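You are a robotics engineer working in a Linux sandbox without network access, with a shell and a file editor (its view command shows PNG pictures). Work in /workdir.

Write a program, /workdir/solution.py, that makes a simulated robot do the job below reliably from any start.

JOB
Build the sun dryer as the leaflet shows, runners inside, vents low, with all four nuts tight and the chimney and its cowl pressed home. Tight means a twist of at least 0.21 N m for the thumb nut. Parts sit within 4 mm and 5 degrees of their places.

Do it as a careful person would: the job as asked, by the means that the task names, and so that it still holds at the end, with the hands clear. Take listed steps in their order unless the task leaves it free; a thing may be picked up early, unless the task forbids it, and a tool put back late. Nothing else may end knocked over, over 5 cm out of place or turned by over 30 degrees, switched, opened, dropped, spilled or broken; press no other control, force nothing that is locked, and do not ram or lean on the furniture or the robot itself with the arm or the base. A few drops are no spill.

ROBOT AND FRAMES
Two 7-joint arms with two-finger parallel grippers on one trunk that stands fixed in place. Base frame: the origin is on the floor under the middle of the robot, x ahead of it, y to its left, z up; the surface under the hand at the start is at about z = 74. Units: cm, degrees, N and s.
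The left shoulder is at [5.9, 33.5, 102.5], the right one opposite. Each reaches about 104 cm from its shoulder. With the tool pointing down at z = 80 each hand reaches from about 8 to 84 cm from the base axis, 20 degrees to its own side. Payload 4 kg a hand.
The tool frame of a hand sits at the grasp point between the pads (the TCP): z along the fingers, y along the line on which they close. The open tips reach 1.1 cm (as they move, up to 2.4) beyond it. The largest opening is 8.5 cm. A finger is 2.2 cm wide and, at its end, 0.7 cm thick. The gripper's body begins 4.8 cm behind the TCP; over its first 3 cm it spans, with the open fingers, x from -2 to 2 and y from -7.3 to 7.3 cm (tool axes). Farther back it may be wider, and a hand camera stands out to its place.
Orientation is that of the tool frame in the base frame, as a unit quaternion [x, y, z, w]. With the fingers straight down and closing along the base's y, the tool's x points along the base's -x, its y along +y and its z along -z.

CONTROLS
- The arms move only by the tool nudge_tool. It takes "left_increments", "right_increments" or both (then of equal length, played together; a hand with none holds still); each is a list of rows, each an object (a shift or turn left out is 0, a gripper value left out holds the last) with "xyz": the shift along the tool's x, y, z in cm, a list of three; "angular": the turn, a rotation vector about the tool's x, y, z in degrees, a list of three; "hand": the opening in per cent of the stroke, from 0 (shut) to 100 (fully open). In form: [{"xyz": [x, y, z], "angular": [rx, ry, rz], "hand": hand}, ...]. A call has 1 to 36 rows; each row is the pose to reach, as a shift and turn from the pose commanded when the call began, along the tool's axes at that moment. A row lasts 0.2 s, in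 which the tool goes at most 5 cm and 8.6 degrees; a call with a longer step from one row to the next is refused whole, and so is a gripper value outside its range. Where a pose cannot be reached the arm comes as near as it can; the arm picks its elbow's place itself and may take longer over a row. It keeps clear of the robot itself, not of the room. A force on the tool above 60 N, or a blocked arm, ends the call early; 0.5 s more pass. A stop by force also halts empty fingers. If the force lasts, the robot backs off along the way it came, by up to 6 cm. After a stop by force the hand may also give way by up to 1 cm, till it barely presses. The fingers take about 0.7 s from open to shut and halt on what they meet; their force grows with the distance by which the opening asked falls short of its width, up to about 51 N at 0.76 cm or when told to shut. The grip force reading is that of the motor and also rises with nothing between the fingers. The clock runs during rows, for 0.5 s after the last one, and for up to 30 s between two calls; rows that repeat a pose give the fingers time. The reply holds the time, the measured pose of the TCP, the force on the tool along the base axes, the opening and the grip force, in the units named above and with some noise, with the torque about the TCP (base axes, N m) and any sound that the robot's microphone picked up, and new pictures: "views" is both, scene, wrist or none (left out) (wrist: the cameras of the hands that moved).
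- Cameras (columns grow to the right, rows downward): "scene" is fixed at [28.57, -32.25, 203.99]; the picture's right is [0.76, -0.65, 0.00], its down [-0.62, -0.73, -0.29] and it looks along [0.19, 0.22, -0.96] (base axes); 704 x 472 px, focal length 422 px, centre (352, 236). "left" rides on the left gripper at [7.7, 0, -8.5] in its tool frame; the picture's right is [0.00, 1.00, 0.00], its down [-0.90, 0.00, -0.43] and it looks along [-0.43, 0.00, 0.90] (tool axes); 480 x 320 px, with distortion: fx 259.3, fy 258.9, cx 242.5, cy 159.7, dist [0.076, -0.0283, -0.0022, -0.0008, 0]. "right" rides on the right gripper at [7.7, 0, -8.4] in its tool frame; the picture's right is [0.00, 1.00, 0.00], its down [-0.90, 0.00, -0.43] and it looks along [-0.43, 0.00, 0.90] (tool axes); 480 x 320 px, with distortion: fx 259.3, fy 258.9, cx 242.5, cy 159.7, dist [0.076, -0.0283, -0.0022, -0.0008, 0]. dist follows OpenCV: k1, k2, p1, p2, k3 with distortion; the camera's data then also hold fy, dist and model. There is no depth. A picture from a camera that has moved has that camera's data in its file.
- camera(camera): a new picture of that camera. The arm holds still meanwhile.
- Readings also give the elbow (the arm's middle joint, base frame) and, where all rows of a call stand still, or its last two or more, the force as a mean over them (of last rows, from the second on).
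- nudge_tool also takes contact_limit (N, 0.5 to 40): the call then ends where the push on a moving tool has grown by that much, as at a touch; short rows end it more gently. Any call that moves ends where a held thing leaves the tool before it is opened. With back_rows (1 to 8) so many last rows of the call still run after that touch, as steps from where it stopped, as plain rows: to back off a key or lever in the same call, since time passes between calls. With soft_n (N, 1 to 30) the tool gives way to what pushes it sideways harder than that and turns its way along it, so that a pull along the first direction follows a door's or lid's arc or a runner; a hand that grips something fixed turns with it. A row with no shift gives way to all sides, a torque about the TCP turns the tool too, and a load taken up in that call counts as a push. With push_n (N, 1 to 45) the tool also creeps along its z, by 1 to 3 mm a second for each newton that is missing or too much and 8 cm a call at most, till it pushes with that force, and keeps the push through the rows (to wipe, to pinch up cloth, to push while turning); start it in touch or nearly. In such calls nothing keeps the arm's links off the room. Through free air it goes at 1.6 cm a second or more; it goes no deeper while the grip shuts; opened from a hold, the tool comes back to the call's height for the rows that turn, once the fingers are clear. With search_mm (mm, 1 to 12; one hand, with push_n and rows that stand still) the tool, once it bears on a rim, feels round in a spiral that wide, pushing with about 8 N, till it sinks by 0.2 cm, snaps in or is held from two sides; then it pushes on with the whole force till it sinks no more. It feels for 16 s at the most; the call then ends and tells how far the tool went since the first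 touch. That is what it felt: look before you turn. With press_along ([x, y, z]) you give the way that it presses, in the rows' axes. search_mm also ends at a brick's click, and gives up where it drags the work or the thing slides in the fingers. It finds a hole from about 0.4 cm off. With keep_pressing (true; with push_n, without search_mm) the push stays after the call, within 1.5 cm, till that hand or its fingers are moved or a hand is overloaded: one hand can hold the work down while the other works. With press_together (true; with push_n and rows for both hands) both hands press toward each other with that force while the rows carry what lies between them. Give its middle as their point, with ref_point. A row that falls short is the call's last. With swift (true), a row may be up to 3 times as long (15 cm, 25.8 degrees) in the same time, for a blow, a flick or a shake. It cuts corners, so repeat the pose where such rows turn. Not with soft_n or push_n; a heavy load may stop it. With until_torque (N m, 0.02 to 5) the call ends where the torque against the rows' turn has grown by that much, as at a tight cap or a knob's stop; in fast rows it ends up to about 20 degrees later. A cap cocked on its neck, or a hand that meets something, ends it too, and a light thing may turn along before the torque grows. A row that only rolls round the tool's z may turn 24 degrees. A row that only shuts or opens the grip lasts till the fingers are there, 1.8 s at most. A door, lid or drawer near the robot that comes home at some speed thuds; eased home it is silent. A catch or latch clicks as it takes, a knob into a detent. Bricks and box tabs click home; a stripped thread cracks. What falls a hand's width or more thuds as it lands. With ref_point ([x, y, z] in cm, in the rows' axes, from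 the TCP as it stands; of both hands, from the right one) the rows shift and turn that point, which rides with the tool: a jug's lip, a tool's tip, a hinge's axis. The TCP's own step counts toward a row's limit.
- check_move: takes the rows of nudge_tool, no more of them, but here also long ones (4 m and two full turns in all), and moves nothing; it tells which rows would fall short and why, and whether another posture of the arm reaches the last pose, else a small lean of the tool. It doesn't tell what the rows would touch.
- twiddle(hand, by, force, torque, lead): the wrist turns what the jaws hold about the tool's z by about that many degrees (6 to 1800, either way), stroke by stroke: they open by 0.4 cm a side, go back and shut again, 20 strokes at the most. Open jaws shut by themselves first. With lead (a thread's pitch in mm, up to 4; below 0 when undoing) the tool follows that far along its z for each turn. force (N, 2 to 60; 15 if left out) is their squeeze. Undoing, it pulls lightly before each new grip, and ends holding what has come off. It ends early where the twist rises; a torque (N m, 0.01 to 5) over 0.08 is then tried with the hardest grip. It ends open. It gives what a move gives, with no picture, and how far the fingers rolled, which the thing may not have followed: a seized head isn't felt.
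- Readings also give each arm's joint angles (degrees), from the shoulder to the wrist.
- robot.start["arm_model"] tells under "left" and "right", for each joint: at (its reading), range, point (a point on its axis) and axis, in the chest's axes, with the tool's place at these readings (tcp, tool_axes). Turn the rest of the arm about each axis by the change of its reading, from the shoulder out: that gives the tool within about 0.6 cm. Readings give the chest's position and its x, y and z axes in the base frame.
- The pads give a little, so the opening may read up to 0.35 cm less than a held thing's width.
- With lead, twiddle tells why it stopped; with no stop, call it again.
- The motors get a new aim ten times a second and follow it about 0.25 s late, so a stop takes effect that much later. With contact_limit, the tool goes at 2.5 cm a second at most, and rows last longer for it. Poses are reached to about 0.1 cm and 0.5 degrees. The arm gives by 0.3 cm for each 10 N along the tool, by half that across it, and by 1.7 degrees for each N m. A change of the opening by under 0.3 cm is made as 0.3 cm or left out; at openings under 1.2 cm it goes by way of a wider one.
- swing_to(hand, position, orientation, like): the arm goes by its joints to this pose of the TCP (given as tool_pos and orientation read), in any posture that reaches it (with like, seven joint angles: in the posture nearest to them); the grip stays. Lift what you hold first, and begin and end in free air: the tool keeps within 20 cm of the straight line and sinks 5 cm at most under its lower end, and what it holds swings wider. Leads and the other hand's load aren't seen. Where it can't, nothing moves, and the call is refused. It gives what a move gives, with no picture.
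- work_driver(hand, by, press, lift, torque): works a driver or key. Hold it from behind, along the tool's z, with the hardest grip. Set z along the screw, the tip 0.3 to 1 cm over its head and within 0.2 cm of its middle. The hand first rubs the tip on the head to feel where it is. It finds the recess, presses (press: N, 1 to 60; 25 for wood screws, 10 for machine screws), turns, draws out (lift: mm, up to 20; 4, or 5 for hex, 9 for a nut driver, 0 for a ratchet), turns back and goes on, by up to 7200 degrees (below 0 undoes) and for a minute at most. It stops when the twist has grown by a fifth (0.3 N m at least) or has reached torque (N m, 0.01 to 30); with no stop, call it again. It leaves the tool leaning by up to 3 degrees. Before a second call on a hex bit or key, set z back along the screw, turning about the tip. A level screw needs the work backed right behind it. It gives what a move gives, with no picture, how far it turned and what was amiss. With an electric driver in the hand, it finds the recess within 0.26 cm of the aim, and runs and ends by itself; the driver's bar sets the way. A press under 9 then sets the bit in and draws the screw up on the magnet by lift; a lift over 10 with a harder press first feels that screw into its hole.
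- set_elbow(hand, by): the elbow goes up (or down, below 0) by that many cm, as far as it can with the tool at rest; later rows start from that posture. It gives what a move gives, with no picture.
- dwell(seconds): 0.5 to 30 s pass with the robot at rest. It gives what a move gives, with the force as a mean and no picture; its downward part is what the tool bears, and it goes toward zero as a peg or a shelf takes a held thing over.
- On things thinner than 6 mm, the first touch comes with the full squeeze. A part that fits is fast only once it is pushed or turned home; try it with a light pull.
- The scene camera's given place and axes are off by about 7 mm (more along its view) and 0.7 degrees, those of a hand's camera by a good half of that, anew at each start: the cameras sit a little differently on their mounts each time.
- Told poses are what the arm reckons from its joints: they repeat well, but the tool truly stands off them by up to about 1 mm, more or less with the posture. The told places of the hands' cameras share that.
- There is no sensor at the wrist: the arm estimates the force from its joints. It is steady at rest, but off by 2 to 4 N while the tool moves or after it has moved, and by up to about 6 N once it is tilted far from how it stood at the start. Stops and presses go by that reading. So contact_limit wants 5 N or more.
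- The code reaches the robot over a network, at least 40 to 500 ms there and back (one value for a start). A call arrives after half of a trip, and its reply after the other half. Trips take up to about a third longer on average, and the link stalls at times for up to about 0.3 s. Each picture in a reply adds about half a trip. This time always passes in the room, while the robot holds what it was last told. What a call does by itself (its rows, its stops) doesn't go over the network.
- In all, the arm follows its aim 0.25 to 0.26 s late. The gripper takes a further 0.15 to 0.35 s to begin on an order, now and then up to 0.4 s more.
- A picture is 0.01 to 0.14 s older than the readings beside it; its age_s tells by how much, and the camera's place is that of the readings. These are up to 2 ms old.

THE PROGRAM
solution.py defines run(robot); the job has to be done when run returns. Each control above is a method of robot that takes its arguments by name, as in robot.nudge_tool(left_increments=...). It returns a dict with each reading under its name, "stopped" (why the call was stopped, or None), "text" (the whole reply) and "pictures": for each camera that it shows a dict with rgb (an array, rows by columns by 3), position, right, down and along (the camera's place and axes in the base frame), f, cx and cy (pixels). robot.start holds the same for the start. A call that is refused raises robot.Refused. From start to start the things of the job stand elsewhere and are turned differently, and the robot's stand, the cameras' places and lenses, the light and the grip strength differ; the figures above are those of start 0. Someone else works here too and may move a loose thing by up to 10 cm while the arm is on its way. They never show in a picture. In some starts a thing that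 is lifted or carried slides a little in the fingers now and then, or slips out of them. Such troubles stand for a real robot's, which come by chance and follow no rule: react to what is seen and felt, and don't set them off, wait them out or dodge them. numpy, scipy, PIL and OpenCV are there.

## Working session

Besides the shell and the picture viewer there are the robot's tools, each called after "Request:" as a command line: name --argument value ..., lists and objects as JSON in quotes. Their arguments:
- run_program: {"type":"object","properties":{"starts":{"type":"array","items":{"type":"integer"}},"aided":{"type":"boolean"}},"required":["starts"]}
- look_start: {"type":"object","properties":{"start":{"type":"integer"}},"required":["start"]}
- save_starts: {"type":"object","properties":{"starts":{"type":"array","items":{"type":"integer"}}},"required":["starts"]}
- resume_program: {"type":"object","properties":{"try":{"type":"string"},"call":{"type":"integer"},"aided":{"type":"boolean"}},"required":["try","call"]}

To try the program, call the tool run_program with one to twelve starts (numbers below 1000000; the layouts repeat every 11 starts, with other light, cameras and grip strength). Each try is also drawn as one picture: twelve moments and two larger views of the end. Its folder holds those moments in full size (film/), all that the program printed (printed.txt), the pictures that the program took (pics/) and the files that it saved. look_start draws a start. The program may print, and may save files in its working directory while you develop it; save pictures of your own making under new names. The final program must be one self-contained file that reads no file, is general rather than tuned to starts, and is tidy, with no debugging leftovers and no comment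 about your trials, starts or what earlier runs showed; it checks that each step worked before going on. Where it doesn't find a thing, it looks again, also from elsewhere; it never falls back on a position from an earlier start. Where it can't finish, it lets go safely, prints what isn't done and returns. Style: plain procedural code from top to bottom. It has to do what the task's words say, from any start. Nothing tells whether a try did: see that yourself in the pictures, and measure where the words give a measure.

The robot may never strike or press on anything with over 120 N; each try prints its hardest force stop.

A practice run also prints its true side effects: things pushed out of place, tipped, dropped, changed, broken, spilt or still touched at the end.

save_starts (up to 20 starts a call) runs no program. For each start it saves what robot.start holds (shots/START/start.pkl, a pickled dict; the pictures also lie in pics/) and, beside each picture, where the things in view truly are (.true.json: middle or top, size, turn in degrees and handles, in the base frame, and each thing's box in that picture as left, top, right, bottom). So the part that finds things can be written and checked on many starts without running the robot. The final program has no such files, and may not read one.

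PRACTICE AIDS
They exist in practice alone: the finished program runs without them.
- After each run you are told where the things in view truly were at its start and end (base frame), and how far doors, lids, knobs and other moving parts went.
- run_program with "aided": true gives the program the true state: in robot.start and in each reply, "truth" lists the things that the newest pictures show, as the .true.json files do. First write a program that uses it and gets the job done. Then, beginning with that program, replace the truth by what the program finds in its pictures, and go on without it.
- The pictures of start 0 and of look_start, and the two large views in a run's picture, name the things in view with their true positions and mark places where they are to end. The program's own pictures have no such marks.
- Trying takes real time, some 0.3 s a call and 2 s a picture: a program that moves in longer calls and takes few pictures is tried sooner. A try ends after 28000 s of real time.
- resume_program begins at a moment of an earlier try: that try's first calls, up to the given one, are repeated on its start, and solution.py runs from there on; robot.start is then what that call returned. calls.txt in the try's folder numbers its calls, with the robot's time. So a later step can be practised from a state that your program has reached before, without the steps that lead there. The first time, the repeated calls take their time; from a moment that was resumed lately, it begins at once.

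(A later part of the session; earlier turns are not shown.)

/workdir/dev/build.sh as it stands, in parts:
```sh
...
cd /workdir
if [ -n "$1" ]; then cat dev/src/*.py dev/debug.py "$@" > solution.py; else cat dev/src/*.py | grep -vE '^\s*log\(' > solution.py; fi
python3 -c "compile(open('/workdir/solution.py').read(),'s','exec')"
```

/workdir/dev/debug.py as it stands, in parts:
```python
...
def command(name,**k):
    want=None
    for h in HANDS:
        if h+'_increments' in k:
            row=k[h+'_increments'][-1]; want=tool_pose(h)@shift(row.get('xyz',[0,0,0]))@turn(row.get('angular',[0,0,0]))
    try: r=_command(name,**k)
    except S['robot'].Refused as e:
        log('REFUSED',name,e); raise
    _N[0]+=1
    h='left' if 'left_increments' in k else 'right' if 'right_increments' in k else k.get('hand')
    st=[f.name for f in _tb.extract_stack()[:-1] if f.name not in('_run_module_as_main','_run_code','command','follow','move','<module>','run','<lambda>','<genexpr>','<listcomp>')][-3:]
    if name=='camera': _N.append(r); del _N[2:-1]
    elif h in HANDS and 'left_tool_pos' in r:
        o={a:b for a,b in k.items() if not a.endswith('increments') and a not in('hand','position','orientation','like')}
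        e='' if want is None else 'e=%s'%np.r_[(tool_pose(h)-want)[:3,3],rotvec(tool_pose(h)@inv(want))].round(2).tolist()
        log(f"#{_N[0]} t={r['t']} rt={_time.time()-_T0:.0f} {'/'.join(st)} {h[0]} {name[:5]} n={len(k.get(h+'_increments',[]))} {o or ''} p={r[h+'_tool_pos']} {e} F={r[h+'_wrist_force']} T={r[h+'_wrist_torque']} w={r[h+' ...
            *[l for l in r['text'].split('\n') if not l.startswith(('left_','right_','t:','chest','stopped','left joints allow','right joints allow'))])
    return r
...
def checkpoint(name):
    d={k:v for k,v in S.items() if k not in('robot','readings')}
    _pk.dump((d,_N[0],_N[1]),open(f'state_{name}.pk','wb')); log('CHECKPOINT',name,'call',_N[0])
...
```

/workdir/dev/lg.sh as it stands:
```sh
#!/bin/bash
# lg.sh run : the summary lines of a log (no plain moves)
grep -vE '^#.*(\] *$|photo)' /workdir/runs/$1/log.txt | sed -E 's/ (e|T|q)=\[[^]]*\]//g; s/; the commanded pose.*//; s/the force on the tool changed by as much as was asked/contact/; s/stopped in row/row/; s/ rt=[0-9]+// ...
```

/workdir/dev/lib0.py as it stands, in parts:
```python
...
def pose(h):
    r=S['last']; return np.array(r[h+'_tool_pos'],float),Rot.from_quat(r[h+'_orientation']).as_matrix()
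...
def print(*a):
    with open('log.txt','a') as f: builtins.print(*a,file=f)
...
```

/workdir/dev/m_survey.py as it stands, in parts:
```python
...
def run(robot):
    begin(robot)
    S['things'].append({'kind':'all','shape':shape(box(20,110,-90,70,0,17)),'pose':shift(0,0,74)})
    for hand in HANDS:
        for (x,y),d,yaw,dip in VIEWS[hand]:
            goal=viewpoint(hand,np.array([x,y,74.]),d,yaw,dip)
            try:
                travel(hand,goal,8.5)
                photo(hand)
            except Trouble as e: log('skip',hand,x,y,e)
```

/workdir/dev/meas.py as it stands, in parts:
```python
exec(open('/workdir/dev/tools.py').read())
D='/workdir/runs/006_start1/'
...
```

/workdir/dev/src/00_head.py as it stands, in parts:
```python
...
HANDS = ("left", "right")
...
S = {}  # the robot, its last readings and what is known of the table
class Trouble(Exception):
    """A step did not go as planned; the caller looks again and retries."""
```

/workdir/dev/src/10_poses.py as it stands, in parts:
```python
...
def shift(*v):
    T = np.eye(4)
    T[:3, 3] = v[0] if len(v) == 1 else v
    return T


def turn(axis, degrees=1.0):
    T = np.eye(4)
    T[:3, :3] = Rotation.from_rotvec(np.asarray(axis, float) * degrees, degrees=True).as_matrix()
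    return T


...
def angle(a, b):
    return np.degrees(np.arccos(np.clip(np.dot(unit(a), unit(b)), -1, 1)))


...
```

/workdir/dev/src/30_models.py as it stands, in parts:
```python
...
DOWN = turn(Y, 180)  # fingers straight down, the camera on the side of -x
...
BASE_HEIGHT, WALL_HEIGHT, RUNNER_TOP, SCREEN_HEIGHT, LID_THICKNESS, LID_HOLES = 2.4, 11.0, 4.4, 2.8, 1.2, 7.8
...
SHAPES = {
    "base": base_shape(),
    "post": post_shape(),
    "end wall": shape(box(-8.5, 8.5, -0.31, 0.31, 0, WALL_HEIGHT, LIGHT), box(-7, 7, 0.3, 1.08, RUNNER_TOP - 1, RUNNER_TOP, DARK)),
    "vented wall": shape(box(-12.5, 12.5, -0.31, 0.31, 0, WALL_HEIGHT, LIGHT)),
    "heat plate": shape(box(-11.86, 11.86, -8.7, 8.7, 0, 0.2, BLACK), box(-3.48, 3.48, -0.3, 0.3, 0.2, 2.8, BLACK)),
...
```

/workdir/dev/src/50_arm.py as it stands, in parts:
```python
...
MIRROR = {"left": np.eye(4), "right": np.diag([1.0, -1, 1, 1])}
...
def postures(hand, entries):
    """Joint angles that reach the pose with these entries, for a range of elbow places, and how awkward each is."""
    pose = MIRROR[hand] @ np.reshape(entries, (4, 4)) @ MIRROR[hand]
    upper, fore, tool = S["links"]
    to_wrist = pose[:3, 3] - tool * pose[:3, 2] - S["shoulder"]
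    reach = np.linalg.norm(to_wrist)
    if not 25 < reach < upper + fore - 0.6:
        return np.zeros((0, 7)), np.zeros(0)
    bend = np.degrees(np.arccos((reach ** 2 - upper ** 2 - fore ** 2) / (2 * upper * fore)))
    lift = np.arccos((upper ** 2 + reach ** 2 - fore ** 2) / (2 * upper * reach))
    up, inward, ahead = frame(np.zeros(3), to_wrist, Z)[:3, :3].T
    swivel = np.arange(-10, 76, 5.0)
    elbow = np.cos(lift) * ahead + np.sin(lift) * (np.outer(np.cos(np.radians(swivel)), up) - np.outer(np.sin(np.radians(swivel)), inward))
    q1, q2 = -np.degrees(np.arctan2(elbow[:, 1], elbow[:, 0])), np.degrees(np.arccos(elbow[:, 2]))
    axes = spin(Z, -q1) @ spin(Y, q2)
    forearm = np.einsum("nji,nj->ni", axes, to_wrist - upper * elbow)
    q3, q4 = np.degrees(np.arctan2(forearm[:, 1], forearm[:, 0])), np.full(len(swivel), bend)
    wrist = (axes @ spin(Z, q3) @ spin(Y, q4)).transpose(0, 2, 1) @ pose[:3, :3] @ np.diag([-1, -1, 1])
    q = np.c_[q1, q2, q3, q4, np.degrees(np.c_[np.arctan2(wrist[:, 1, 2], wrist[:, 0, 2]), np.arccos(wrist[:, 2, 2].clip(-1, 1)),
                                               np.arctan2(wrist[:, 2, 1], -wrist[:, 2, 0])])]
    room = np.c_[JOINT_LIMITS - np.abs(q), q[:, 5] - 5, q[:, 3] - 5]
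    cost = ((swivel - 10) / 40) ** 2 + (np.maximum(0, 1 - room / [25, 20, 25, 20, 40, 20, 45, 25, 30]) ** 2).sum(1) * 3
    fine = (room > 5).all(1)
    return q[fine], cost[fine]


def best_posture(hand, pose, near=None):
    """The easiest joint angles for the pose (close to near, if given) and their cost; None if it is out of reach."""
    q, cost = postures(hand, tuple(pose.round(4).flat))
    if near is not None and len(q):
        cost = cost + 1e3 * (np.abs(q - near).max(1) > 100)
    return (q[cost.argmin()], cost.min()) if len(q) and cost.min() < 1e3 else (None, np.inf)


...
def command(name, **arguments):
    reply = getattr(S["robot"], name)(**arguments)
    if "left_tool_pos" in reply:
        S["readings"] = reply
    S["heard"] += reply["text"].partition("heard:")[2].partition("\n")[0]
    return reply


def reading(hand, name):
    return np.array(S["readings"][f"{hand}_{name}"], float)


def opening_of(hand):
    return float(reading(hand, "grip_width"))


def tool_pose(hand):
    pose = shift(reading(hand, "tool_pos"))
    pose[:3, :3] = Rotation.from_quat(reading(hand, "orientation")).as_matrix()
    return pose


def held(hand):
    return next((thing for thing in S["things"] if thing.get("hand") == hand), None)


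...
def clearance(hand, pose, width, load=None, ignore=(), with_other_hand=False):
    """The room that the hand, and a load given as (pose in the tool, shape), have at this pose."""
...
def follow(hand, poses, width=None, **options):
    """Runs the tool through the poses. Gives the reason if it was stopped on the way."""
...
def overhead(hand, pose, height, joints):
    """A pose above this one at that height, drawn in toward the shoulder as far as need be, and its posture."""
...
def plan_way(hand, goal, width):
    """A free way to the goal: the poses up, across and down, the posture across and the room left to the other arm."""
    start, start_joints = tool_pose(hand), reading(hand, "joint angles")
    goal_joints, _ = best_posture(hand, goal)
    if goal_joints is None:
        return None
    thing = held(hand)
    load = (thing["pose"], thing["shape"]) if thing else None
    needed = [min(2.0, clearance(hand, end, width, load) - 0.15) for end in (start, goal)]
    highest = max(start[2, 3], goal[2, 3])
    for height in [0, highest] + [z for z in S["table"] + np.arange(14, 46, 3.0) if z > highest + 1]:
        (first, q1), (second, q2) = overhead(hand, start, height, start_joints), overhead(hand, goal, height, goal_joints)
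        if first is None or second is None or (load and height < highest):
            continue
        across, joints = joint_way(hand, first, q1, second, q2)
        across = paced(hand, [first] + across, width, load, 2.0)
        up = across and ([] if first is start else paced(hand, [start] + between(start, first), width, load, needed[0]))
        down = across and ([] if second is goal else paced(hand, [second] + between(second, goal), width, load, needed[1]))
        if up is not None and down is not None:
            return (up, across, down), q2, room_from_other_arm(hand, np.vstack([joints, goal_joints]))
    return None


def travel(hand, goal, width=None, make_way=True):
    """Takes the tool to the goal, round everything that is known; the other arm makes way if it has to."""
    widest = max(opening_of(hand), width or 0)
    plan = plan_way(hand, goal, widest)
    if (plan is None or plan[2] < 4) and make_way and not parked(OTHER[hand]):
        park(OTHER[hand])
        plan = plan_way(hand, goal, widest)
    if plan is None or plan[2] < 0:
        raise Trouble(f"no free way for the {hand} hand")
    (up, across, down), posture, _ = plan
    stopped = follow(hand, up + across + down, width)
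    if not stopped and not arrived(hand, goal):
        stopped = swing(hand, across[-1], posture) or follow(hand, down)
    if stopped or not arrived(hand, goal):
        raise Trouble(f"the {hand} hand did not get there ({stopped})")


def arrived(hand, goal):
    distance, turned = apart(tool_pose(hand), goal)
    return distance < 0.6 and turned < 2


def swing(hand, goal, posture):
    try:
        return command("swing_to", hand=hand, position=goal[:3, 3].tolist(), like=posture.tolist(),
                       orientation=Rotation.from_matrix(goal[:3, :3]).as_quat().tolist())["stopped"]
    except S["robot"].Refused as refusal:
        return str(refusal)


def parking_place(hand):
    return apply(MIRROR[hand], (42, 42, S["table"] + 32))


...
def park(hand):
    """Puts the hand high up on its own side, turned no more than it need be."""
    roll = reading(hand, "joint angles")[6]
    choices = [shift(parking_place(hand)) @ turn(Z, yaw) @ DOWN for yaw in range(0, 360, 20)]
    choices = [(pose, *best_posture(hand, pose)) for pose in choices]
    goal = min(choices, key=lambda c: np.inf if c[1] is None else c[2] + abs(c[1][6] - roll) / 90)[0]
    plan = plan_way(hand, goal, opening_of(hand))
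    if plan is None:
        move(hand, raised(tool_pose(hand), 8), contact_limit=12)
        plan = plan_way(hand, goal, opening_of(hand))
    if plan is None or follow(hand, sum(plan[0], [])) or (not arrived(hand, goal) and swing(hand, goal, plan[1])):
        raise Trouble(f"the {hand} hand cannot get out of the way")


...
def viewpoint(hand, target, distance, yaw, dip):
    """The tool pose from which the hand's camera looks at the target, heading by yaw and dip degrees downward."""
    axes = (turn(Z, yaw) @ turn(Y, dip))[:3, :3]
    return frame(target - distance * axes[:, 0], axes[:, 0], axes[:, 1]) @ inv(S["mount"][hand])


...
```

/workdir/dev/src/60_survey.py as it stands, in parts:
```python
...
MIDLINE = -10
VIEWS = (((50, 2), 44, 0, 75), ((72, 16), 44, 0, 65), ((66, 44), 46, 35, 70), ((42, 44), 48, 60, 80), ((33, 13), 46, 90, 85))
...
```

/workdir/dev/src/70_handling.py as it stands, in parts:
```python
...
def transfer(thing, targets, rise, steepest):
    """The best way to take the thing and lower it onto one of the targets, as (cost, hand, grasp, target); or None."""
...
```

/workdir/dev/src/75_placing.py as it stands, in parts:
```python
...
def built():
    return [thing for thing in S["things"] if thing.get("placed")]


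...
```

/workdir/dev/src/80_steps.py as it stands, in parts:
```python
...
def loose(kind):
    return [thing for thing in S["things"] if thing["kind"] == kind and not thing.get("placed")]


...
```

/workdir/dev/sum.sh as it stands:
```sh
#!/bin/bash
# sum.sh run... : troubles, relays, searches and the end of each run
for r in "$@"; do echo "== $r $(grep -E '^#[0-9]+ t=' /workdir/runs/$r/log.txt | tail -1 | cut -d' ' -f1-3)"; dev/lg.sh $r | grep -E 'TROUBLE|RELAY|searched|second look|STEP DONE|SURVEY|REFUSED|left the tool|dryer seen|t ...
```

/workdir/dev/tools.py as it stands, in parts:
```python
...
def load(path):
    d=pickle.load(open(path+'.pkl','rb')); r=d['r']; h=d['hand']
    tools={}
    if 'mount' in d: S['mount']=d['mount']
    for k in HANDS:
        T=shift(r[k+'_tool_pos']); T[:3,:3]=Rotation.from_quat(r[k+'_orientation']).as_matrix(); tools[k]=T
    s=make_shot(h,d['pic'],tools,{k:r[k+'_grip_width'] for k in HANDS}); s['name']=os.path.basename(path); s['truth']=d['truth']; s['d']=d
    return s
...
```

Request:
run_program --starts '[11,13,14,15]' --aided true

```text
start 11: the program ran to its end; ended at 728 s after 382 calls; force stops 0; side effects: none; picture: runs/019_start11/film.png
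truly, at the start (base frame, cm): dryer base middle [49.2, -9.9, 75.2], turned -85.0 degrees; corner post middle [50.0, -32.5, 82.4], turned -90.0 degrees; corner post middle [55.2, -32.5, 82.4], turned -90.0 degrees; corner post middle [60.4, -32.5, 82.4], turned -90.0 degrees; corner post middle [65.6, -32.4, 82.4], turned -90.0 degrees; end wall middle [69.3, -6.9, 80.3], turned 105.0 degrees; vented wall middle [76.4, -5.0, 80.3], turned -75.0 degrees; end wall middle [72.5, -6.0, 80.3], turned 105.0 degrees; vented wall middle [79.7, -4.1, 80.3], turned -75.0 degrees; heat plate middle [64.5, 33.8, 75.4], turned -89.0 degrees; drying screen middle [35.9, -54.5, 75.4], turned -86.0 degrees; drying screen middle [68.8, -53.5, 75.4], turned -54.0 degrees; glazed lid middle [39.4, 40.6, 75.9], turned -84.0 degrees; thermometer middle [35.2, 15.9, 75.7], turned -135.0 degrees; thumb nut middle [25.1, 11.2, 74.8], turned -129.0 degrees; thumb nut middle [46.8, 13.3, 76.0], turned 115.0 degrees
truly, at the end (base frame, cm): dryer base middle [49.2, -9.9, 75.2], turned -85.0 degrees; corner post middle [39.0, 2.6, 82.2], turned -85.0 degrees; corner post middle [41.1, -23.7, 82.2], turned 5.0 degrees; corner post middle [57.3, 4.0, 82.2], turned -177.0 degrees; corner post middle [59.4, -22.3, 82.2], turned 94.0 degrees; end wall middle [48.2, 2.9, 81.9], turned -175.0 degrees; vented wall middle [58.3, -9.2, 81.9], turned -85.0 degrees; end wall middle [50.3, -22.6, 81.9], turned 5.0 degrees; vented wall middle [40.0, -10.6, 81.9], turned -85.0 degrees; heat plate middle [49.2, -10.0, 77.8], turned -85.0 degrees; drying screen middle [49.3, -9.8, 82.2], turned -85.0 degrees; drying screen middle [49.2, -9.8, 85.0], turned -85.0 degrees; glazed lid middle [49.2, -9.9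, 89.3], turned -85.0 degrees; thermometer middle [48.6, -2.1, 88.3], turned -175.0 degrees; thumb nut middle [39.0, 2.6, 90.0], turned -153.0 degrees; thumb nut middle [57.3, 4.0, 90.0], turned 117.0 degrees
no free way for the left hand
no free way for the left hand
no free way for the left hand
no free way for the left hand
The sun dryer is built.

start 13: the program ran to its end; ended at 96 s after 37 calls; force stops 0; side effects: sun post4 is still touched; picture: runs/019_start13/film.png
truly, at the start (base frame, cm): dryer base middle [50.0, -15.0, 75.2], turned -90.0 degrees; corner post middle [45.1, -36.3, 82.4], turned -99.0 degrees; corner post middle [50.2, -37.1, 82.4], turned -99.0 degrees; corner post middle [55.3, -37.9, 82.4], turned -99.0 degrees; corner post middle [60.5, -38.8, 82.4], turned -99.0 degrees; end wall middle [67.4, -24.2, 80.3], turned 95.0 degrees; vented wall middle [74.8, -23.5, 80.3], turned -85.0 degrees; end wall middle [70.8, -23.9, 80.3], turned 95.0 degrees; vented wall middle [78.2, -23.2, 80.3], turned -85.0 degrees; heat plate middle [66.6, 34.8, 75.4], turned -116.0 degrees; drying screen middle [33.6, -66.8, 75.4], turned 96.0 degrees; drying screen middle [63.4, -62.1, 75.4], turned 15.0 degrees; glazed lid middle [38.3, 36.6, 75.9], turned -98.0 degrees; thermometer middle [27.6, -21.2, 75.7], turned -5.0 degrees; thumb nut middle [41.9, 13.9, 74.8], turned -74.0 degrees; thumb nut middle [76.2, 2.4, 74.8], turned 134.0 degrees
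truly, at the end (base frame, cm): dryer base middle [50.0, -15.0, 75.2], turned -90.0 degrees; corner post middle [45.1, -36.3, 82.4], turned -99.0 degrees; corner post middle [50.2, -37.1, 82.4], turned -99.0 degrees; corner post middle [55.3, -37.9, 82.4], turned -99.0 degrees; corner post middle [60.4, -38.8, 85.9], turned -99.0 degrees; end wall middle [67.4, -24.2, 80.3], turned 95.0 degrees; vented wall middle [74.8, -23.5, 80.3], turned -85.0 degrees; end wall middle [70.8, -23.9, 80.3], turned 95.0 degrees; vented wall middle [78.2, -23.2, 80.3], turned -85.0 degrees; heat plate middle [66.6, 34.8, 75.4], turned -116.0 degrees; drying screen middle [33.6, -66.8, 75.4], turned 96.0 degrees; drying screen middle [63.4, -62.1, 75.4], turned 15.0 degrees; glazed lid middle [38.3, 36.6, 75.9], turned -98.0 degrees; thermometer middle [27.6, -21.2, 75.7], turned -5.0 degrees; thumb nut middle [41.9, 13.9, 74.8], turned -74.0 degrees; thumb nut middle [76.2, 2.4, 74.8], turned 134.0 degrees
no free way for the right hand
no free way for the right hand
no free way for the right hand
no free way for the right hand
no free way for the right hand
no free way for the right hand
no free way for the right hand
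no free way for the right hand
no free way for the right hand
no free way for the right hand
no free way for the right hand
Not built in: post, post, post, post, end wall, end wall, vented wall, vented wall, heat plate, screen, screen, lid, nut, nut, nut, nut, chimney, thermometer, cowl

start 14: the program ran to its end; ended at 102 s after 37 calls; force stops 0; side effects: sun post4 is still touched; picture: runs/019_start14/film.png
truly, at the start (base frame, cm): dryer base middle [49.8, -14.1, 75.2], turned -96.0 degrees; corner post middle [40.8, -38.2, 82.4], turned -86.0 degrees; corner post middle [46.0, -37.8, 82.4], turned -86.0 degrees; corner post middle [51.2, -37.4, 82.4], turned -86.0 degrees; corner post middle [56.4, -37.1, 82.4], turned -86.0 degrees; end wall middle [69.5, -26.5, 80.3], turned 119.0 degrees; vented wall middle [76.1, -22.9, 80.3], turned -61.0 degrees; end wall middle [72.5, -24.8, 80.3], turned 119.0 degrees; vented wall middle [79.0, -21.2, 80.3], turned -61.0 degrees; heat plate middle [63.9, 28.6, 75.4], turned 104.0 degrees; drying screen middle [37.8, -57.7, 75.4], turned -91.0 degrees; drying screen middle [69.2, -59.0, 75.4], turned -69.0 degrees; glazed lid middle [36.3, 35.9, 75.9], turned 79.0 degrees; thermometer middle [28.5, -27.1, 75.7], turned 120.0 degrees; thumb nut middle [34.3, 5.7, 74.8], turned -89.0 degrees; thumb nut middle [68.2, -3.1, 74.8], turned -39.0 degrees
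truly, at the end (base frame, cm): dryer base middle [49.8, -14.1, 75.2], turned -96.0 degrees; corner post middle [40.8, -38.2, 82.4], turned -86.0 degrees; corner post middle [46.0, -37.8, 82.4], turned -86.0 degrees; corner post middle [51.2, -37.4, 82.4], turned -86.0 degrees; corner post middle [56.4, -37.0, 86.0], turned -86.0 degrees; end wall middle [69.5, -26.5, 80.3], turned 119.0 degrees; vented wall middle [76.1, -22.9, 80.3], turned -61.0 degrees; end wall middle [72.5, -24.8, 80.3], turned 119.0 degrees; vented wall middle [79.0, -21.2, 80.3], turned -61.0 degrees; heat plate middle [63.9, 28.6, 75.4], turned 104.0 degrees; drying screen middle [37.8, -57.7, 75.4], turned -91.0 degrees; drying screen middle [69.2, -59.0, 75.4], turned -69.0 degrees; glazed lid middle [36.3, 35.9, 75.9], turned 79.0 degrees; thumb nut middle [34.3, 5.7, 74.8], turned -89.0 degrees; thumb nut middle [68.2, -3.1, 74.8], turned -39.0 degrees; thumb nut middle [75.0, 3.0, 74.8], turned -26.0 degrees
no free way for the right hand
no free way for the right hand
no free way for the right hand
no free way for the right hand
no free way for the right hand
no free way for the right hand
no free way for the right hand
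no free way for the right hand
no free way for the right hand
no free way for the right hand
no free way for the right hand
Not built in: post, post, post, post, end wall, end wall, vented wall, vented wall, heat plate, screen, screen, lid, nut, nut, nut, nut, chimney, thermometer, cowl

start 15: the program ran to its end; ended at 126 s after 54 calls; force stops 0; side effects: sun post4 is still touched; picture: runs/019_start15/film.png
truly, at the start (base frame, cm): dryer base middle [50.0, -15.0, 75.2], turned -90.0 degrees; corner post middle [39.0, -35.5, 82.4], turned -94.0 degrees; corner post middle [44.1, -35.8, 82.4], turned -94.0 degrees; corner post middle [49.3, -36.2, 82.4], turned -94.0 degrees; corner post middle [54.5, -36.5, 82.4], turned -94.0 degrees; end wall middle [67.4, -15.2, 80.3], turned 72.0 degrees; vented wall middle [74.4, -17.6, 80.3], turned -108.0 degrees; end wall middle [70.6, -16.3, 80.3], turned 72.0 degrees; vented wall middle [77.7, -18.6, 80.3], turned -108.0 degrees; heat plate middle [67.5, 25.8, 75.4], turned 79.0 degrees; drying screen middle [38.2, -66.1, 75.4], turned -86.0 degrees; drying screen middle [69.2, -56.6, 75.4], turned -51.0 degrees; glazed lid middle [43.7, 29.4, 75.9], turned 91.0 degrees; thermometer middle [26.2, 2.8, 75.7], turned 93.0 degrees; thumb nut middle [68.2, 1.9, 74.8], turned -29.0 degrees; thumb nut middle [25.2, 14.5, 74.8], turned 93.0 degrees
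truly, at the end (base frame, cm): dryer base middle [50.0, -15.0, 75.2], turned -90.0 degrees; corner post middle [39.0, -35.5, 82.4], turned -94.0 degrees; corner post middle [40.8, -1.8, 82.2], turned -90.0 degrees; corner post middle [49.3, -36.2, 82.4], turned -94.0 degrees; corner post middle [54.5, -36.5, 86.0], turned -93.0 degrees; end wall middle [67.4, -15.2, 80.3], turned 72.0 degrees; vented wall middle [74.4, -17.6, 80.3], turned -108.0 degrees; end wall middle [70.6, -16.3, 80.3], turned 72.0 degrees; vented wall middle [77.7, -18.6, 80.3], turned -108.0 degrees; heat plate middle [67.5, 25.8, 75.4], turned 79.0 degrees; drying screen middle [38.2, -66.1, 75.4], turned -86.0 degrees; drying screen middle [69.2, -56.6, 75.4], turned -51.0 degrees; glazed lid middle [43.7, 29.4, 75.9], turned 91.0 degrees; thermometer middle [26.2, 2.8, 75.7], turned 93.0 degrees; thumb nut middle [68.2, 1.9, 74.8], turned -29.0 degrees; thumb nut middle [25.2, 14.5, 74.8], turned 93.0 degrees
no free way for the right hand
no free way for the right hand
no free way for the right hand
no free way for the right hand
no free way for the right hand
no free way for the right hand
no free way for the right hand
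no free way for the right hand
no free way for the right hand
no free way for the right hand
no free way for the right hand
Not built in: post, post, post, end wall, end wall, vented wall, vented wall, heat plate, screen, screen, lid, nut, nut, nut, nut, chimney, thermometer, cowl
```

```bash
cd /workdir; dev/sum.sh $(ls runs | grep '^019')
```

```text
== 019_start11 #382 t=728.1 rt=837
SURVEY DONE;<post>;<end wall>;<vented wall>;<heat plate>;<screen>;<screen>;<lid>;<nut>;TROUBLE no free way for the left hand;TROUBLE no free way for the left hand;TROUBLE no free way for the left hand;TROUBLE no free way for the left hand;<chimney>;<thermometer>;#380 t=725.3 build/advance/press_home r nudge n=2 p=[49.94, -17.61, 104.81] F=[0.9, 1.2, -0.6] w=1.93 row 2 (right hand): the held thing left the tool;<cowl>;

The sun dryer is built.
== 019_start13 #37 t=96.2 rt=159
SURVEY DONE;TROUBLE no free way for the right hand;TROUBLE no free way for the right hand;TROUBLE no free way for the right hand;TROUBLE no free way for the right hand;TROUBLE no free way for the right hand;TROUBLE no free way for the right hand;TROUBLE no free way for the right hand;TROUBLE no free way for the right hand;TROUBLE no free way for the right hand;TROUBLE no free way for the right hand;

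Not built in: post, post, post, post, end wall, end wall, vented wall, vented wall, heat plate, screen, screen, lid, nut, nut, nut, nut, chimney, thermometer, cowl
== 019_start14 #37 t=101.8 rt=161
SURVEY DONE;TROUBLE no free way for the right hand;TROUBLE no free way for the right hand;TROUBLE no free way for the right hand;TROUBLE no free way for the right hand;TROUBLE no free way for the right hand;TROUBLE no free way for the right hand;TROUBLE no free way for the right hand;TROUBLE no free way for the right hand;TROUBLE no free way for the right hand;TROUBLE no free way for the right hand;

Not built in: post, post, post, post, end wall, end wall, vented wall, vented wall, heat plate, screen, screen, lid, nut, nut, nut, nut, chimney, thermometer, cowl
== 019_start15 #54 t=125.9 rt=189
SURVEY DONE;TROUBLE no free way for the right hand;TROUBLE no free way for the right hand;TROUBLE no free way for the right hand;TROUBLE no free way for the right hand;TROUBLE no free way for the right hand;TROUBLE no free way for the right hand;TROUBLE no free way for the right hand;TROUBLE no free way for the right hand;TROUBLE no free way for the right hand;TROUBLE no free way for the right hand;

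Not built in: post, post, post, end wall, end wall, vented wall, vented wall, heat plate, screen, screen, lid, nut, nut, nut, nut, chimney, thermometer, cowl
```

```bash
cd /workdir; grep -A30 "SURVEY DONE" runs/019_start13/log.txt | cut -c1-200 | head -40; tail -22 runs/019_start13/log.txt | cut -c1-220 | head -12; dev/lg.sh 019_start11 | grep -B3 -A12 "STEP DONE nut"
```

```text
SURVEY DONE
base [ 50.02 -14.9   76.4 ] yaw -89.9 tip 0.0 seen 0.97 placed
lid [38.33 36.69 74.  ] yaw -98.6 tip 0.1 seen 0.96 
heat plate [66.73 34.77 74.  ] yaw -115.9 tip 0.0 seen 0.80 
screen [ 63.4  -62.02  74.  ] yaw 14.8 tip 0.0 seen 0.94 
screen [ 33.68 -66.66  74.  ] yaw 95.7 tip 0.1 seen 0.98 
leaflet [84.1  23.73 74.  ] yaw -0.1 tip 0.0 seen 0.94 
post [ 60.49 -38.67  76.6 ] yaw -99.7 tip 0.1 seen 0.94 
post [ 55.36 -37.85  76.59] yaw -99.0 tip 0.2 seen 0.94 
post [ 50.23 -37.03  76.58] yaw -99.2 tip 0.2 seen 0.94 
post [ 45.08 -36.21  76.57] yaw -99.9 tip 0.1 seen 0.87 
post rack [ 52.79 -37.44  74.  ] yaw -99.1 tip 0.0 seen 0.00 
end wall [ 68.04 -24.    74.8 ] yaw 95.1 tip 2.9 seen 0.92 
end wall [ 71.49 -23.63  74.79] yaw 95.7 tip 3.4 seen 0.88 
vented wall [ 74.93 -23.38  74.79] yaw 95.0 tip 1.0 seen 0.93 
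vented wall [ 78.29 -23.12  74.78] yaw 94.9 tip 0.8 seen 0.92 
wall rack [ 73.17 -23.55  74.  ] yaw 94.9 tip 0.0 seen 0.00 
nut stand [53.02  6.4  74.  ] yaw 0.1 tip 0.0 seen 0.83 
block [31.5  -4.92 74.  ] yaw 0.2 tip 0.0 seen 0.80 
nut [41.92 14.   74.  ] yaw -1.1 tip 0.0 seen 0.86 
nut [75.21 11.41 74.  ] yaw 18.4 tip 0.0 seen 0.82 
nut [76.22  2.54 74.  ] yaw 7.8 tip 0.0 seen 0.80 
nut [34.81  2.77 74.  ] yaw -0.9 tip 0.0 seen 0.86 
chimney [ 30.94 -44.27  75.83] yaw 172.8 tip 92.0 seen 0.89 
cowl [ 25.25 -32.97  74.  ] yaw -0.0 tip 0.0 seen 0.92 
thermometer [ 27.64 -21.15  74.  ] yaw 0.0 tip 0.0 seen 0.80 
CHECKPOINT 0 call 30
PLAN post right 0.2 slant 0 0
#31 t=85.8 rt=149 pick_up/look_before_grasp/travel r nudge n=17  p=[60.54, -38.71, 93.72] e=[0.06, -0.02, 0.06, -0.35, -0.09, 0.03] F=[0.5, -2.9, 2.1] T=[0.48, 0.03, -0.05] w=8.53 q=[-156, -54, -107, 
#32 photo right s015
pre-grasp post 0.9139072847682119 147.0 [ 0.09 -0.03  0.   -0.2  -0.17  0.31]
cowl [ 25.25 -32.97  74.  ] yaw -0.0 tip 0.0 seen 0.92 
thermometer [ 27.64 -21.15  74.  ] yaw 0.0 tip 0.0 seen 0.80 
CHECKPOINT 0 call 30
PLAN post right 0.2 slant 0 0
#31 t=85.8 rt=149 pick_up/look_before_grasp/travel r nudge n=17  p=[60.54, -38.71, 93.72] e=[0.06, -0.02, 0.06, -0.35, -0.09, 0.03] F=[0.5, -2.9, 2.1] T=[0.48, 0.03, -0.05] w=8.53 q=[-156, -54, -107, 73, -51, 87, 33] 
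#32 photo right s015
pre-grasp post 0.9139072847682119 147.0 [ 0.09 -0.03  0.   -0.2  -0.17  0.31]
#33 t=87.9 rt=150 fetch/pick_up/grip r nudge n=3  p=[60.49, -38.77, 90.09] e=[0.02, -0.02, 0.03, 0.2, -0.36, -0.28] F=[-0.3, -0.5, 1.8] T=[0.26, 0.0, -0.02] w=3.88 q=[-156, -56, -109, 76, -52, 83, 34] 
#34 t=90.2 rt=152 fetch/pick_up/grip r nudge n=8 {'contact_limit': 9} p=[60.48, -38.71, 86.67] e=[0.01, 0.04, 0.01, -0.2, 0.36, 0.3] F=[-1.0, -2.0, 0.3] T=[0.47, -0.21, 0.0] w=3.88 q=[-156, -59, -110, 78, -54, 80, 36] 
#35 t=91.5 rt=153 pick_up/grip/set_opening r nudge n=1  p=[60.47, -38.71, 86.68] e=[-0.01, 0.0, 0.01, -0.0, -0.0, -0.0] F=[-0.9, -1.8, 0.6] T=[0.49, -0.21, 0.01] w=2.4 q=[-156, -59, -110, 78, -54, 80, 36] 
#36 t=93.9 rt=156 fetch/pick_up/lift r nudge n=5  p=[60.45, -38.73, 90.15] e=[-0.02, -0.04, -0.13, 0.12, 0.11, -0.0] F=[-1.9, -0.1, 0.7] T=[0.05, -0.3, -0.08] w=2.4 q=[-156, -56, -109, 75, -52, 83, 34] 
TROUBLE no free way for the right hand
lowered None [ 0. -0.03 0.03 -0.16 0.06 -0.02]
placed 0.91 42.0 [-0.11 -0.03 0.06 -0.23 -0.04 -0.19]
nut seen 0.91 [ 41.06 -23.71 89.1 ]
STEP DONE nut
CHECKPOINT 8 call 319
PLAN chimney left 4.5 slant 32 60
TROUBLE no free way for the left hand
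PLAN chimney left 4.7 slant 32 60
TROUBLE no free way for the left hand
PLAN chimney left 6.5 slant 32 60
TROUBLE no free way for the left hand
PLAN chimney left 6.7 slant 32 60
TROUBLE no free way for the left hand
PLAN chimney right 7.5 slant 2 90
pre-grasp chimney 0.925 116.0 [-0. 0.02 0.01 -0.24 0.03 -0.01]
in hand 2 0.80 174.0 [-0.01 0. -0.09 -0. -0.05 -0. ] host 0.91 all 0.81 [ 0.03 0.01 0.04 0.04 -0.09 -0.05]
```

```bash
cd /workdir; for r in 019_start13 019_start11; do echo $r; grep -E "^#[0-9]+ t=" runs/$r/log.txt | head -22 | sed -E 's/ (e|T|F)=\[[^]]*\]//g; s/ rt=[0-9]+//' | cut -c1-150; done; grep -hE "^#[0-9]+ t=" runs/01[0-9]*/log.txt | grep -oE "p=\[[^]]*\]|q=\[[^]]*\]" | paste - - | awk -F'[][, ]+' '{ if ($7<12 && $7>-30) print }' | sort | uniq | head -30
```

```text
019_start13
#1 t=2.5 sweep/travel/park r nudge n=9  p=[41.96, -42.04, 106.0] w=8.53 q=[-66, 22, -72, 93, 21, 81, 112] 
#2 t=4.0 sweep_table/sweep/travel l nudge n=4  p=[44.61, -7.91, 106.71] w=8.53 q=[37, 45, -18, 38, 5, 105, 130] 
#4 t=6.1 sweep_table/sweep/travel l nudge n=6  p=[60.99, 6.04, 105.2] w=8.53 q=[21, 47, -16, 35, 11, 100, 150] 
#6 t=8.9 sweep_table/sweep/travel l nudge n=6  p=[58.61, 28.77, 108.16] w=8.53 q=[-2, 34, -10, 53, 2, 97, 138] 
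#8 t=11.6 sweep_table/sweep/travel l nudge n=5  p=[40.36, 31.4, 111.08] w=8.53 q=[-15, 11, -9, 85, -11, 94, 127] 
#10 t=14.1 sweep_table/sweep/travel l nudge n=8  p=[33.02, 3.1, 109.13] w=8.53 q=[14, 4, -23, 98, -16, 67, 57] 
#12 t=18.1 survey/sweep/travel l nudge n=7  p=[49.42, -13.28, 97.37] w=8.53 q=[33, 34, -14, 79, -4, 46, 29] 
#14 t=23.8 survey/sweep/travel l nudge n=20  p=[50.84, -15.63, 95.18] w=8.53 q=[61, 48, 19, 53, -1, 72, -59] 
#16 t=28.7 sweep/travel/park l nudge n=16  p=[41.98, 41.97, 105.76] w=8.53 q=[11, 9, 31, 95, -5, 77, -40] 
#17 t=31.9 sweep_table/sweep/travel r nudge n=9  p=[44.69, -12.0, 106.86] w=8.53 q=[-9, 41, -72, 70, 30, 100, 124] 
#19 t=34.8 sweep_table/sweep/travel r nudge n=6  p=[61.08, -25.87, 105.32] w=8.53 q=[-17, 49, -69, 54, 45, 100, 148] 
#21 t=37.1 sweep_table/sweep/travel r nudge n=7  p=[58.56, -48.97, 108.18] w=8.53 q=[-37, 49, -63, 43, 40, 108, 142] 
#23 t=40.0 sweep_table/sweep/travel r nudge n=6  p=[40.63, -51.27, 111.11] w=8.53 q=[-68, 35, -70, 69, 20, 106, 124] 
#25 t=42.7 sweep_table/sweep/travel r nudge n=9  p=[32.93, -23.22, 108.97] w=8.53 q=[-115, 8, -118, 106, -14, 78, 89] 
#27 t=46.8 survey/sweep/travel r nudge n=7  p=[49.14, -17.48, 97.34] w=8.53 q=[-132, -30, -114, 104, -55, 71, 108] 
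#29 t=51.1 survey/sweep/travel r nudge n=17  p=[50.36, -15.27, 95.3] w=8.53 q=[-106, -55, -83, 101, -59, 75, 19] 
#31 t=85.8 pick_up/look_before_grasp/travel r nudge n=17  p=[60.54, -38.71, 93.72] w=8.53 q=[-156, -54, -107, 73, -51, 87, 33] 
#33 t=87.9 fetch/pick_up/grip r nudge n=3  p=[60.49, -38.77, 90.09] w=3.88 q=[-156, -56, -109, 76, -52, 83, 34] 
#34 t=90.2 fetch/pick_up/grip r nudge n=8 {'contact_limit': 9} p=[60.48, -38.71, 86.67] w=3.88 q=[-156, -59, -110, 78, -54, 80, 36] 
#35 t=91.5 pick_up/grip/set_opening r nudge n=1  p=[60.47, -38.71, 86.68] w=2.4 q=[-156, -59, -110, 78, -54, 80, 36] 
#36 t=93.9 fetch/pick_up/lift r nudge n=5  p=[60.45, -38.73, 90.15] w=2.4 q=[-156, -56, -109, 75, -52, 83, 34] 
#37 t=96.2 put_away/park l nudge n=4  p=[41.9, 42.08, 105.98] w=8.53 q=[9, 9, 28, 95, -4, 77, -21] 
019_start11
#1 t=2.6 sweep/travel/park r nudge n=9  p=[41.96, -42.03, 106.05] w=8.51 q=[-31, 10, -20, 94, 4, 77, 130] 
#2 t=4.6 sweep_table/sweep/travel l nudge n=7  p=[44.52, -7.98, 106.69] w=8.51 q=[30, 49, -44, 37, 23, 107, 122] 
#4 t=6.5 sweep_table/sweep/travel l nudge n=6  p=[61.02, 5.92, 105.33] w=8.51 q=[15, 50, -40, 34, 30, 102, 143] 
#6 t=9.1 sweep_table/sweep/travel l nudge n=6  p=[58.69, 28.74, 108.13] w=8.51 q=[-14, 39, -40, 51, 20, 100, 128] 
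#8 t=11.8 sweep_table/sweep/travel l nudge n=6  p=[40.45, 31.3, 110.94] w=8.51 q=[-40, 14, -41, 84, -4, 92, 119] 
#10 t=14.1 sweep_table/sweep/travel l nudge n=8  p=[32.93, 3.14, 109.21] w=8.51 q=[-9, 6, -48, 97, -12, 66, 55] 
#12 t=17.0 survey/sweep/travel l nudge n=6  p=[48.77, -7.86, 97.08] w=8.51 q=[17, 32, -32, 87, 8, 43, 24] 
#14 t=22.1 survey/sweep/travel l nudge n=22  p=[50.09, -9.8, 95.33] w=8.51 q=[53, 40, 5, 68, 12, 65, -64] 
#16 t=25.7 sweep/travel/park l nudge n=14  p=[41.9, 42.05, 105.91] w=8.51 q=[1, 9, 18, 95, -3, 77, -42] 
#17 t=28.2 sweep_table/sweep/travel r nudge n=9  p=[44.56, -11.98, 106.92] w=8.51 q=[3, 30, -39, 70, 11, 94, 141] 
#19 t=30.9 sweep_table/sweep/travel r nudge n=6  p=[60.99, -26.08, 105.45] w=8.51 q=[-8, 39, -35, 55, 21, 91, 160] 
#21 t=32.8 sweep_table/sweep/travel r nudge n=6  p=[58.59, -48.84, 108.03] w=8.51 q=[-28, 41, -27, 44, 15, 103, 154] 
#23 t=34.6 sweep_table/sweep/travel r nudge n=5  p=[40.38, -51.29, 111.16] w=8.51 q=[-49, 22, -26, 71, 1, 101, 145] 
#25 t=37.7 sweep_table/sweep/travel r nudge n=8  p=[32.97, -23.3, 109.35] w=8.51 q=[-42, -5, -35, 105, -24, 83, 101] 
#27 t=40.9 survey/sweep/travel r nudge n=6  p=[48.45, -12.26, 97.18] w=8.51 q=[-14, 22, -37, 104, -8, 43, 56] 
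#29 t=46.8 survey/sweep/travel r nudge n=22  p=[49.55, -10.05, 95.3] w=8.51 q=[34, 22, 0, 98, 14, 49, -52] 
#31 t=79.8 pick_up/look_before_grasp/travel r nudge n=12  p=[49.83, -32.49, 93.75] w=8.51 q=[-2, 24, -3, 98, 2, 58, -2] 
#33 t=81.3 fetch/pick_up/grip r nudge n=3  p=[49.95, -32.53, 90.04] w=3.96 q=[-2, 27, -3, 100, 2, 53, -3] 
#34 t=83.5 fetch/pick_up/grip r nudge n=8 {'contact_limit': 9} p=[50.03, -32.42, 86.68] w=3.96 q=[-3, 30, -5, 103, 3, 48, -4] 
#35 t=84.9 pick_up/grip/set_opening r nudge n=1  p=[50.03, -32.42, 86.71] w=2.39 q=[-3, 30, -5, 103, 3, 48, -4] 
#36 t=86.5 fetch/pick_up/lift r nudge n=5  p=[50.02, -32.4, 90.34] w=2.39 q=[-3, 27, -5, 100, 3, 53, -3] 
#37 t=90.7 advance/install/travel r nudge n=18  p=[39.03, 2.54, 91.19] w=2.39 q=[41, 32, -8, 90, 5, 59, -47] 
p=[26.17, -9.86, 105.2]	q=[38, -7, -45, 124, 40, 62, 79]
p=[28.06, -8.69, 105.43]	q=[37, -5, -43, 122, 41, 61, 80]
p=[30.55, -26.67, 106.03]	q=[-14, -16, 1, 122, -25, 69, -97]
p=[31.54, -17.64, 102.94]	q=[24, 0, -33, 116, 28, 68, 52]
p=[32.93, -23.22, 108.97]	q=[-115, 8, -118, 106, -14, 78, 89]
p=[32.93, 3.14, 109.21]	q=[-9, 6, -48, 97, -12, 66, 55]
p=[32.95, -23.17, 109.19]	q=[-113, 8, -116, 105, -13, 78, 89]
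p=[32.97, -23.3, 109.35]	q=[-42, -5, -35, 105, -24, 83, 101]
p=[33.02, 3.1, 109.13]	q=[14, 4, -23, 98, -16, 67, 57]
p=[33.03, 3.06, 109.2]	q=[2, 5, -36, 98, -14, 66, 57]
p=[33.03, 3.15, 109.04]	q=[2, 5, -36, 98, -14, 66, 56]
p=[33.12, -23.19, 109.18]	q=[-117, 8, -119, 105, -14, 78, 90]
p=[34.6, -16.88, 113.11]	q=[23, -4, -27, 100, 24, 79, 65]
p=[35.25, 0.58, 106.05]	q=[13, 6, -45, 105, 19, 51, 143]
p=[35.36, 0.65, 107.51]	q=[12, 5, -45, 103, 18, 53, 145]
p=[35.44, 0.52, 107.46]	q=[12, 5, -45, 103, 18, 53, 145]
p=[36.8, 2.34, 105.87]	q=[12, 6, -44, 104, 19, 52, 139]
p=[37.58, -29.98, 98.38]	q=[-22, 5, 12, 130, -48, 60, -56]
p=[39.72, -28.73, 97.44]	q=[-22, 7, 8, 129, -51, 56, -56]
p=[40.36, 31.4, 111.08]	q=[-15, 11, -9, 85, -11, 94, 127]
p=[40.39, -33.78, 118.01]	q=[-8, -2, 15, 89, -24, 90, -98]
p=[41.27, 13.17, 101.51]	q=[-41, 4, -72, 117, 7, 37, 176]
p=[41.87, 41.87, 105.7]	q=[4, 8, 21, 96, -4, 76, -42]
p=[41.88, 41.88, 106.12]	q=[-38, 11, -29, 94, 5, 77, 48]
p=[41.88, 42.09, 106.08]	q=[17, 9, 38, 95, -6, 77, -119]
p=[41.89, 41.96, 106.08]	q=[-34, 10, -23, 94, 4, 77, 50]
p=[41.9, 42.05, 105.91]	q=[1, 9, 18, 95, -3, 77, -42]
p=[41.9, 42.08, 105.98]	q=[9, 9, 28, 95, -4, 77, -21]
p=[41.94, -42.0, 106.04]	q=[-7, 8, 9, 95, -2, 77, -64]
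p=[41.94, 42.0, 105.91]	q=[4, 9, 22, 95, -4, 77, -42]
```

```bash
cd /workdir; python3 - <<'EOF'
p='dev/src/50_arm.py'; s=open(p).read()
s=s.replace('''    fine = (room > 5).all(1)
''','''    cost += max(0, (16 - q2[swivel == 0][0] * np.sign(elbow[swivel == 0][0] @ (to_wrist * [1, 1, 0]))) / 10) ** 2  # an upright upper arm may flip over
    fine = (room > 5).all(1)
''')
s=s.replace('''    cost += max(0, (16 - q2[swivel == 0][0] * np.sign(elbow[swivel == 0][0] @ (to_wrist * [1, 1, 0]))) / 10) ** 2  # an upright upper arm may flip over
''','''    cost += max(0, (16 + np.degrees(lift) - angle(to_wrist, Z)) / 10) ** 2  # an upright upper arm may flip over
''')
s=s.replace('''    start, start_joints = tool_pose(hand), reading(hand, "joint angles")
    goal_joints, _ = best_posture(hand, goal)
    if goal_joints is None:
        return None
''','''    start, start_joints = tool_pose(hand), reading(hand, "joint angles")
    goal_joints, _ = best_posture(hand, goal)
    if goal_joints is None:
        return None
    if start_joints[1] < 0 and abs(start_joints[2]) > 90:
        start_joints[:3] = start_joints[0] % 360 - 180, -start_joints[1], start_joints[2] % 360 - 180
''')
s=s.replace('''    widest = max(opening_of(hand), width or 0)
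''','''    if twisted(hand) and not held(hand):
        park(hand)
    widest = max(opening_of(hand), width or 0)
''')
s=s.replace('''def swing(hand, goal, posture):
    try:
        return command("swing_to", hand=hand, position=goal[:3, 3].tolist(), like=posture.tolist(),
                       orientation=Rotation.from_matrix(goal[:3, :3]).as_quat().tolist())["stopped"]
    except S["robot"].Refused as refusal:
        return str(refusal)
''','''def twisted(hand):
    """Whether the elbow has wandered far from where the plans take it to be."""
    planned, _ = best_posture(hand, tool_pose(hand))
    return planned is not None and abs(planned[2] - reading(hand, "joint angles")[2]) > 65


def swing(hand, goal, posture):
    return command("swing_to", hand=hand, position=goal[:3, 3].tolist(), like=posture.tolist(),
                   orientation=Rotation.from_matrix(goal[:3, :3]).as_quat().tolist())["stopped"]
''')
s=s.replace('''    reply = getattr(S["robot"], name)(**arguments)
''','''    try:
        reply = getattr(S["robot"], name)(**arguments)
    except S["robot"].Refused as refusal:
        raise Trouble(f"{name} was refused: {refusal}") from None
''')
s=s.replace('(42, 42, S["table"] + 32)','(48, 46, S["table"] + 32)')
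s=s.replace('''    if plan is None or follow(hand, sum(plan[0], [])) or (not arrived(hand, goal) and swing(hand, goal, plan[1])):
''','''    if plan is None or follow(hand, sum(plan[0], [])) or ((twisted(hand) or not arrived(hand, goal)) and swing(hand, goal, plan[1])):
''')
open(p,'w').write(s)
p='dev/debug.py'; s=open(p).read()
s=s.replace("except S['robot'].Refused as e:","except Trouble as e:")
s=s.replace("d={k:v for k,v in S.items() if k not in('robot','readings')}","d={k:v for k,v in S.items() if k not in('robot','readings')}; d['readings']={k:v for k,v in S['readings'].items() if k not in('pictures','truth','arm_model')}")
open(p,'w').write(s)
open('dev/tools.py','a').write('''
def ckpt(run,name,shot=None):
    d,a,b=pickle.load(open(f'/workdir/runs/{run}/state_{name}.pk','rb')); S.update(d)
    if 'readings' not in d: S['readings']=pickle.load(open(f'/workdir/runs/{run}/s{b:03d}.pkl','rb'))['r']
    for t in S['things']: t['shape']=SHAPES[t['kind']]
''')
EOF
cat > dev/t.py <<'EOF'
exec(open('/workdir/dev/tools.py').read())
ckpt('019_start11','8')
def ups(hand,pose):
    w=(MIRROR[hand]@pose@MIRROR[hand]); tw=w[:3,3]-S['links'][2]*w[:3,2]-S['shoulder']; r=np.linalg.norm(tw); u,f,_=S['links']
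    return angle(tw,Z)-np.degrees(np.arccos((u*u+r*r-f*f)/(2*u*r)))
for (x,y),d,yaw,dip in list(VIEWS)+[((33,13),44,90,85),((33,13),42,120,80),((34,13),44,150,80),((34,13),44,120,80),((42,44),46,90,80),((42,44),46,120,80),((44,44),46,60,85)]:
    p=viewpoint('left',np.r_[x,MIDLINE+y,74],d,yaw,dip); print((x,y,d,yaw,dip),p[:3,3].round(),'%.0f'%ups('left',p),best_posture('left',p))
p=shift(parking_place('left'))@DOWN; print(ups('left',p),best_posture('left',p))
t=loose('chimney')[0]; lid=[t for t in built() if t['kind']=='lid'][0]
spins=[lid['pose']@shift(LID_HOLES,0,1.4)@turn(Z,y) for y in range(0,360,45)]
c,h,g,tg=transfer(t,spins,4,95); pick=t['pose']@g; print(c,h,pick.round(2))
hover,_=overhead(h,pick,pick[2,3]+7,None); print(hover[:3,3],clearance(h,hover,8.5),best_posture(h,hover))
for k in HANDS: print(k,tool_pose(k)[:3,3],reading(k,'joint angles'))
pl=plan_way(h,hover,8.5); print(pl and pl[2])
EOF
python3 dev/t.py
```

```text
(50, 2, 44, 0, 75) [ 45.  -8. 107.] 44 (array([ 38.881,  44.267, -12.456,  38.002,   0.861, 105.47 , 131.685]), np.float64(0.5422388233577465))
(72, 16, 44, 0, 65) [ 61.   6. 105.] 46 (array([ 19.207,  47.417, -24.031,  35.022,  17.446, 100.137, 146.942]), np.float64(0.5615440480066969))
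(66, 44, 46, 35, 70) [ 59.  29. 108.] 34 (array([ -7.135,  35.541, -21.834,  52.526,   8.597,  97.739, 134.443]), np.float64(0.04896411903125212))
(42, 44, 48, 60, 80) [ 40.  31. 111.] 10 (array([-35.821,  12.268, -35.603,  85.048,  -6.24 ,  92.864, 120.383]), np.float64(0.3063253606154683))
(33, 13, 46, 90, 85) [ 33.   3. 109.] 3 (array([-26.272,   7.269, -68.845,  98.567,  -9.297,  65.279,  51.21 ]), np.float64(1.671131557052626))
(33, 13, 44, 90, 85) [ 33.   3. 107.] 4 (array([-23.684,   7.647, -65.858, 101.753,  -9.488,  61.748,  52.288]), np.float64(1.5422148903587112))
(33, 13, 42, 120, 80) [ 34.   1. 105.] 6 (array([  0.672,   9.182, -52.394, 101.315,   5.943,  57.745,   5.686]), np.float64(0.9858377574671447))
(34, 13, 44, 150, 80) [ 36.   2. 107.] 7 (array([  8.556,   9.606, -48.415,  96.691,  15.466,  63.474, -31.082]), np.float64(0.8376767427156309))
(34, 13, 44, 120, 80) [ 35.   1. 107.] 7 (array([  3.272,   9.52 , -48.914,  96.831,   5.328,  61.58 ,   7.176]), np.float64(0.8597713350298547))
(42, 44, 46, 90, 80) [ 42.  31. 109.] 8 (array([-47.034,  10.119, -44.512,  92.036,  -8.516,  81.636,  94.14 ]), np.float64(0.6902906176575314))
(42, 44, 46, 120, 80) [ 43.  32. 109.] 4 (array([-64.836,   7.647, -62.715,  96.283,  -7.3  ,  73.163,  64.352]), np.float64(1.4498384557729422))
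(44, 44, 46, 60, 85) [ 44.  34. 109.] 19 (array([-29.424,  20.022, -23.378,  78.626,  -8.583,  95.254, 126.522]), np.float64(0.0))
18.04145411992681 (array([  -0.129,   19.236,   24.506,   82.085,   -7.967,   80.393, -155.246]), np.float64(1.1942273821532492))
4.986603441944647 left [[ -0.88   0.32   0.36  37.59]
 [  0.3    0.95  -0.12 -33.91]
 [ -0.38  -0.    -0.93  77.17]
 [  0.     0.     0.     1.  ]]
[ 37.588 -33.911  84.171] 0.7922150879712877 (array([ 67.958,  61.002, -11.312,  48.349,  31.79 ,  61.022, 113.319]), np.float64(0.0))
left [ 42.07  41.92 106.03] [  5.1   8.9  22.5  94.6  -3.3  77.3 -82. ]
right [ 41.02 -23.71  95.3 ] [  2.1  14.5 -15.2 109.    4.2  57.2  70.7]
None
```

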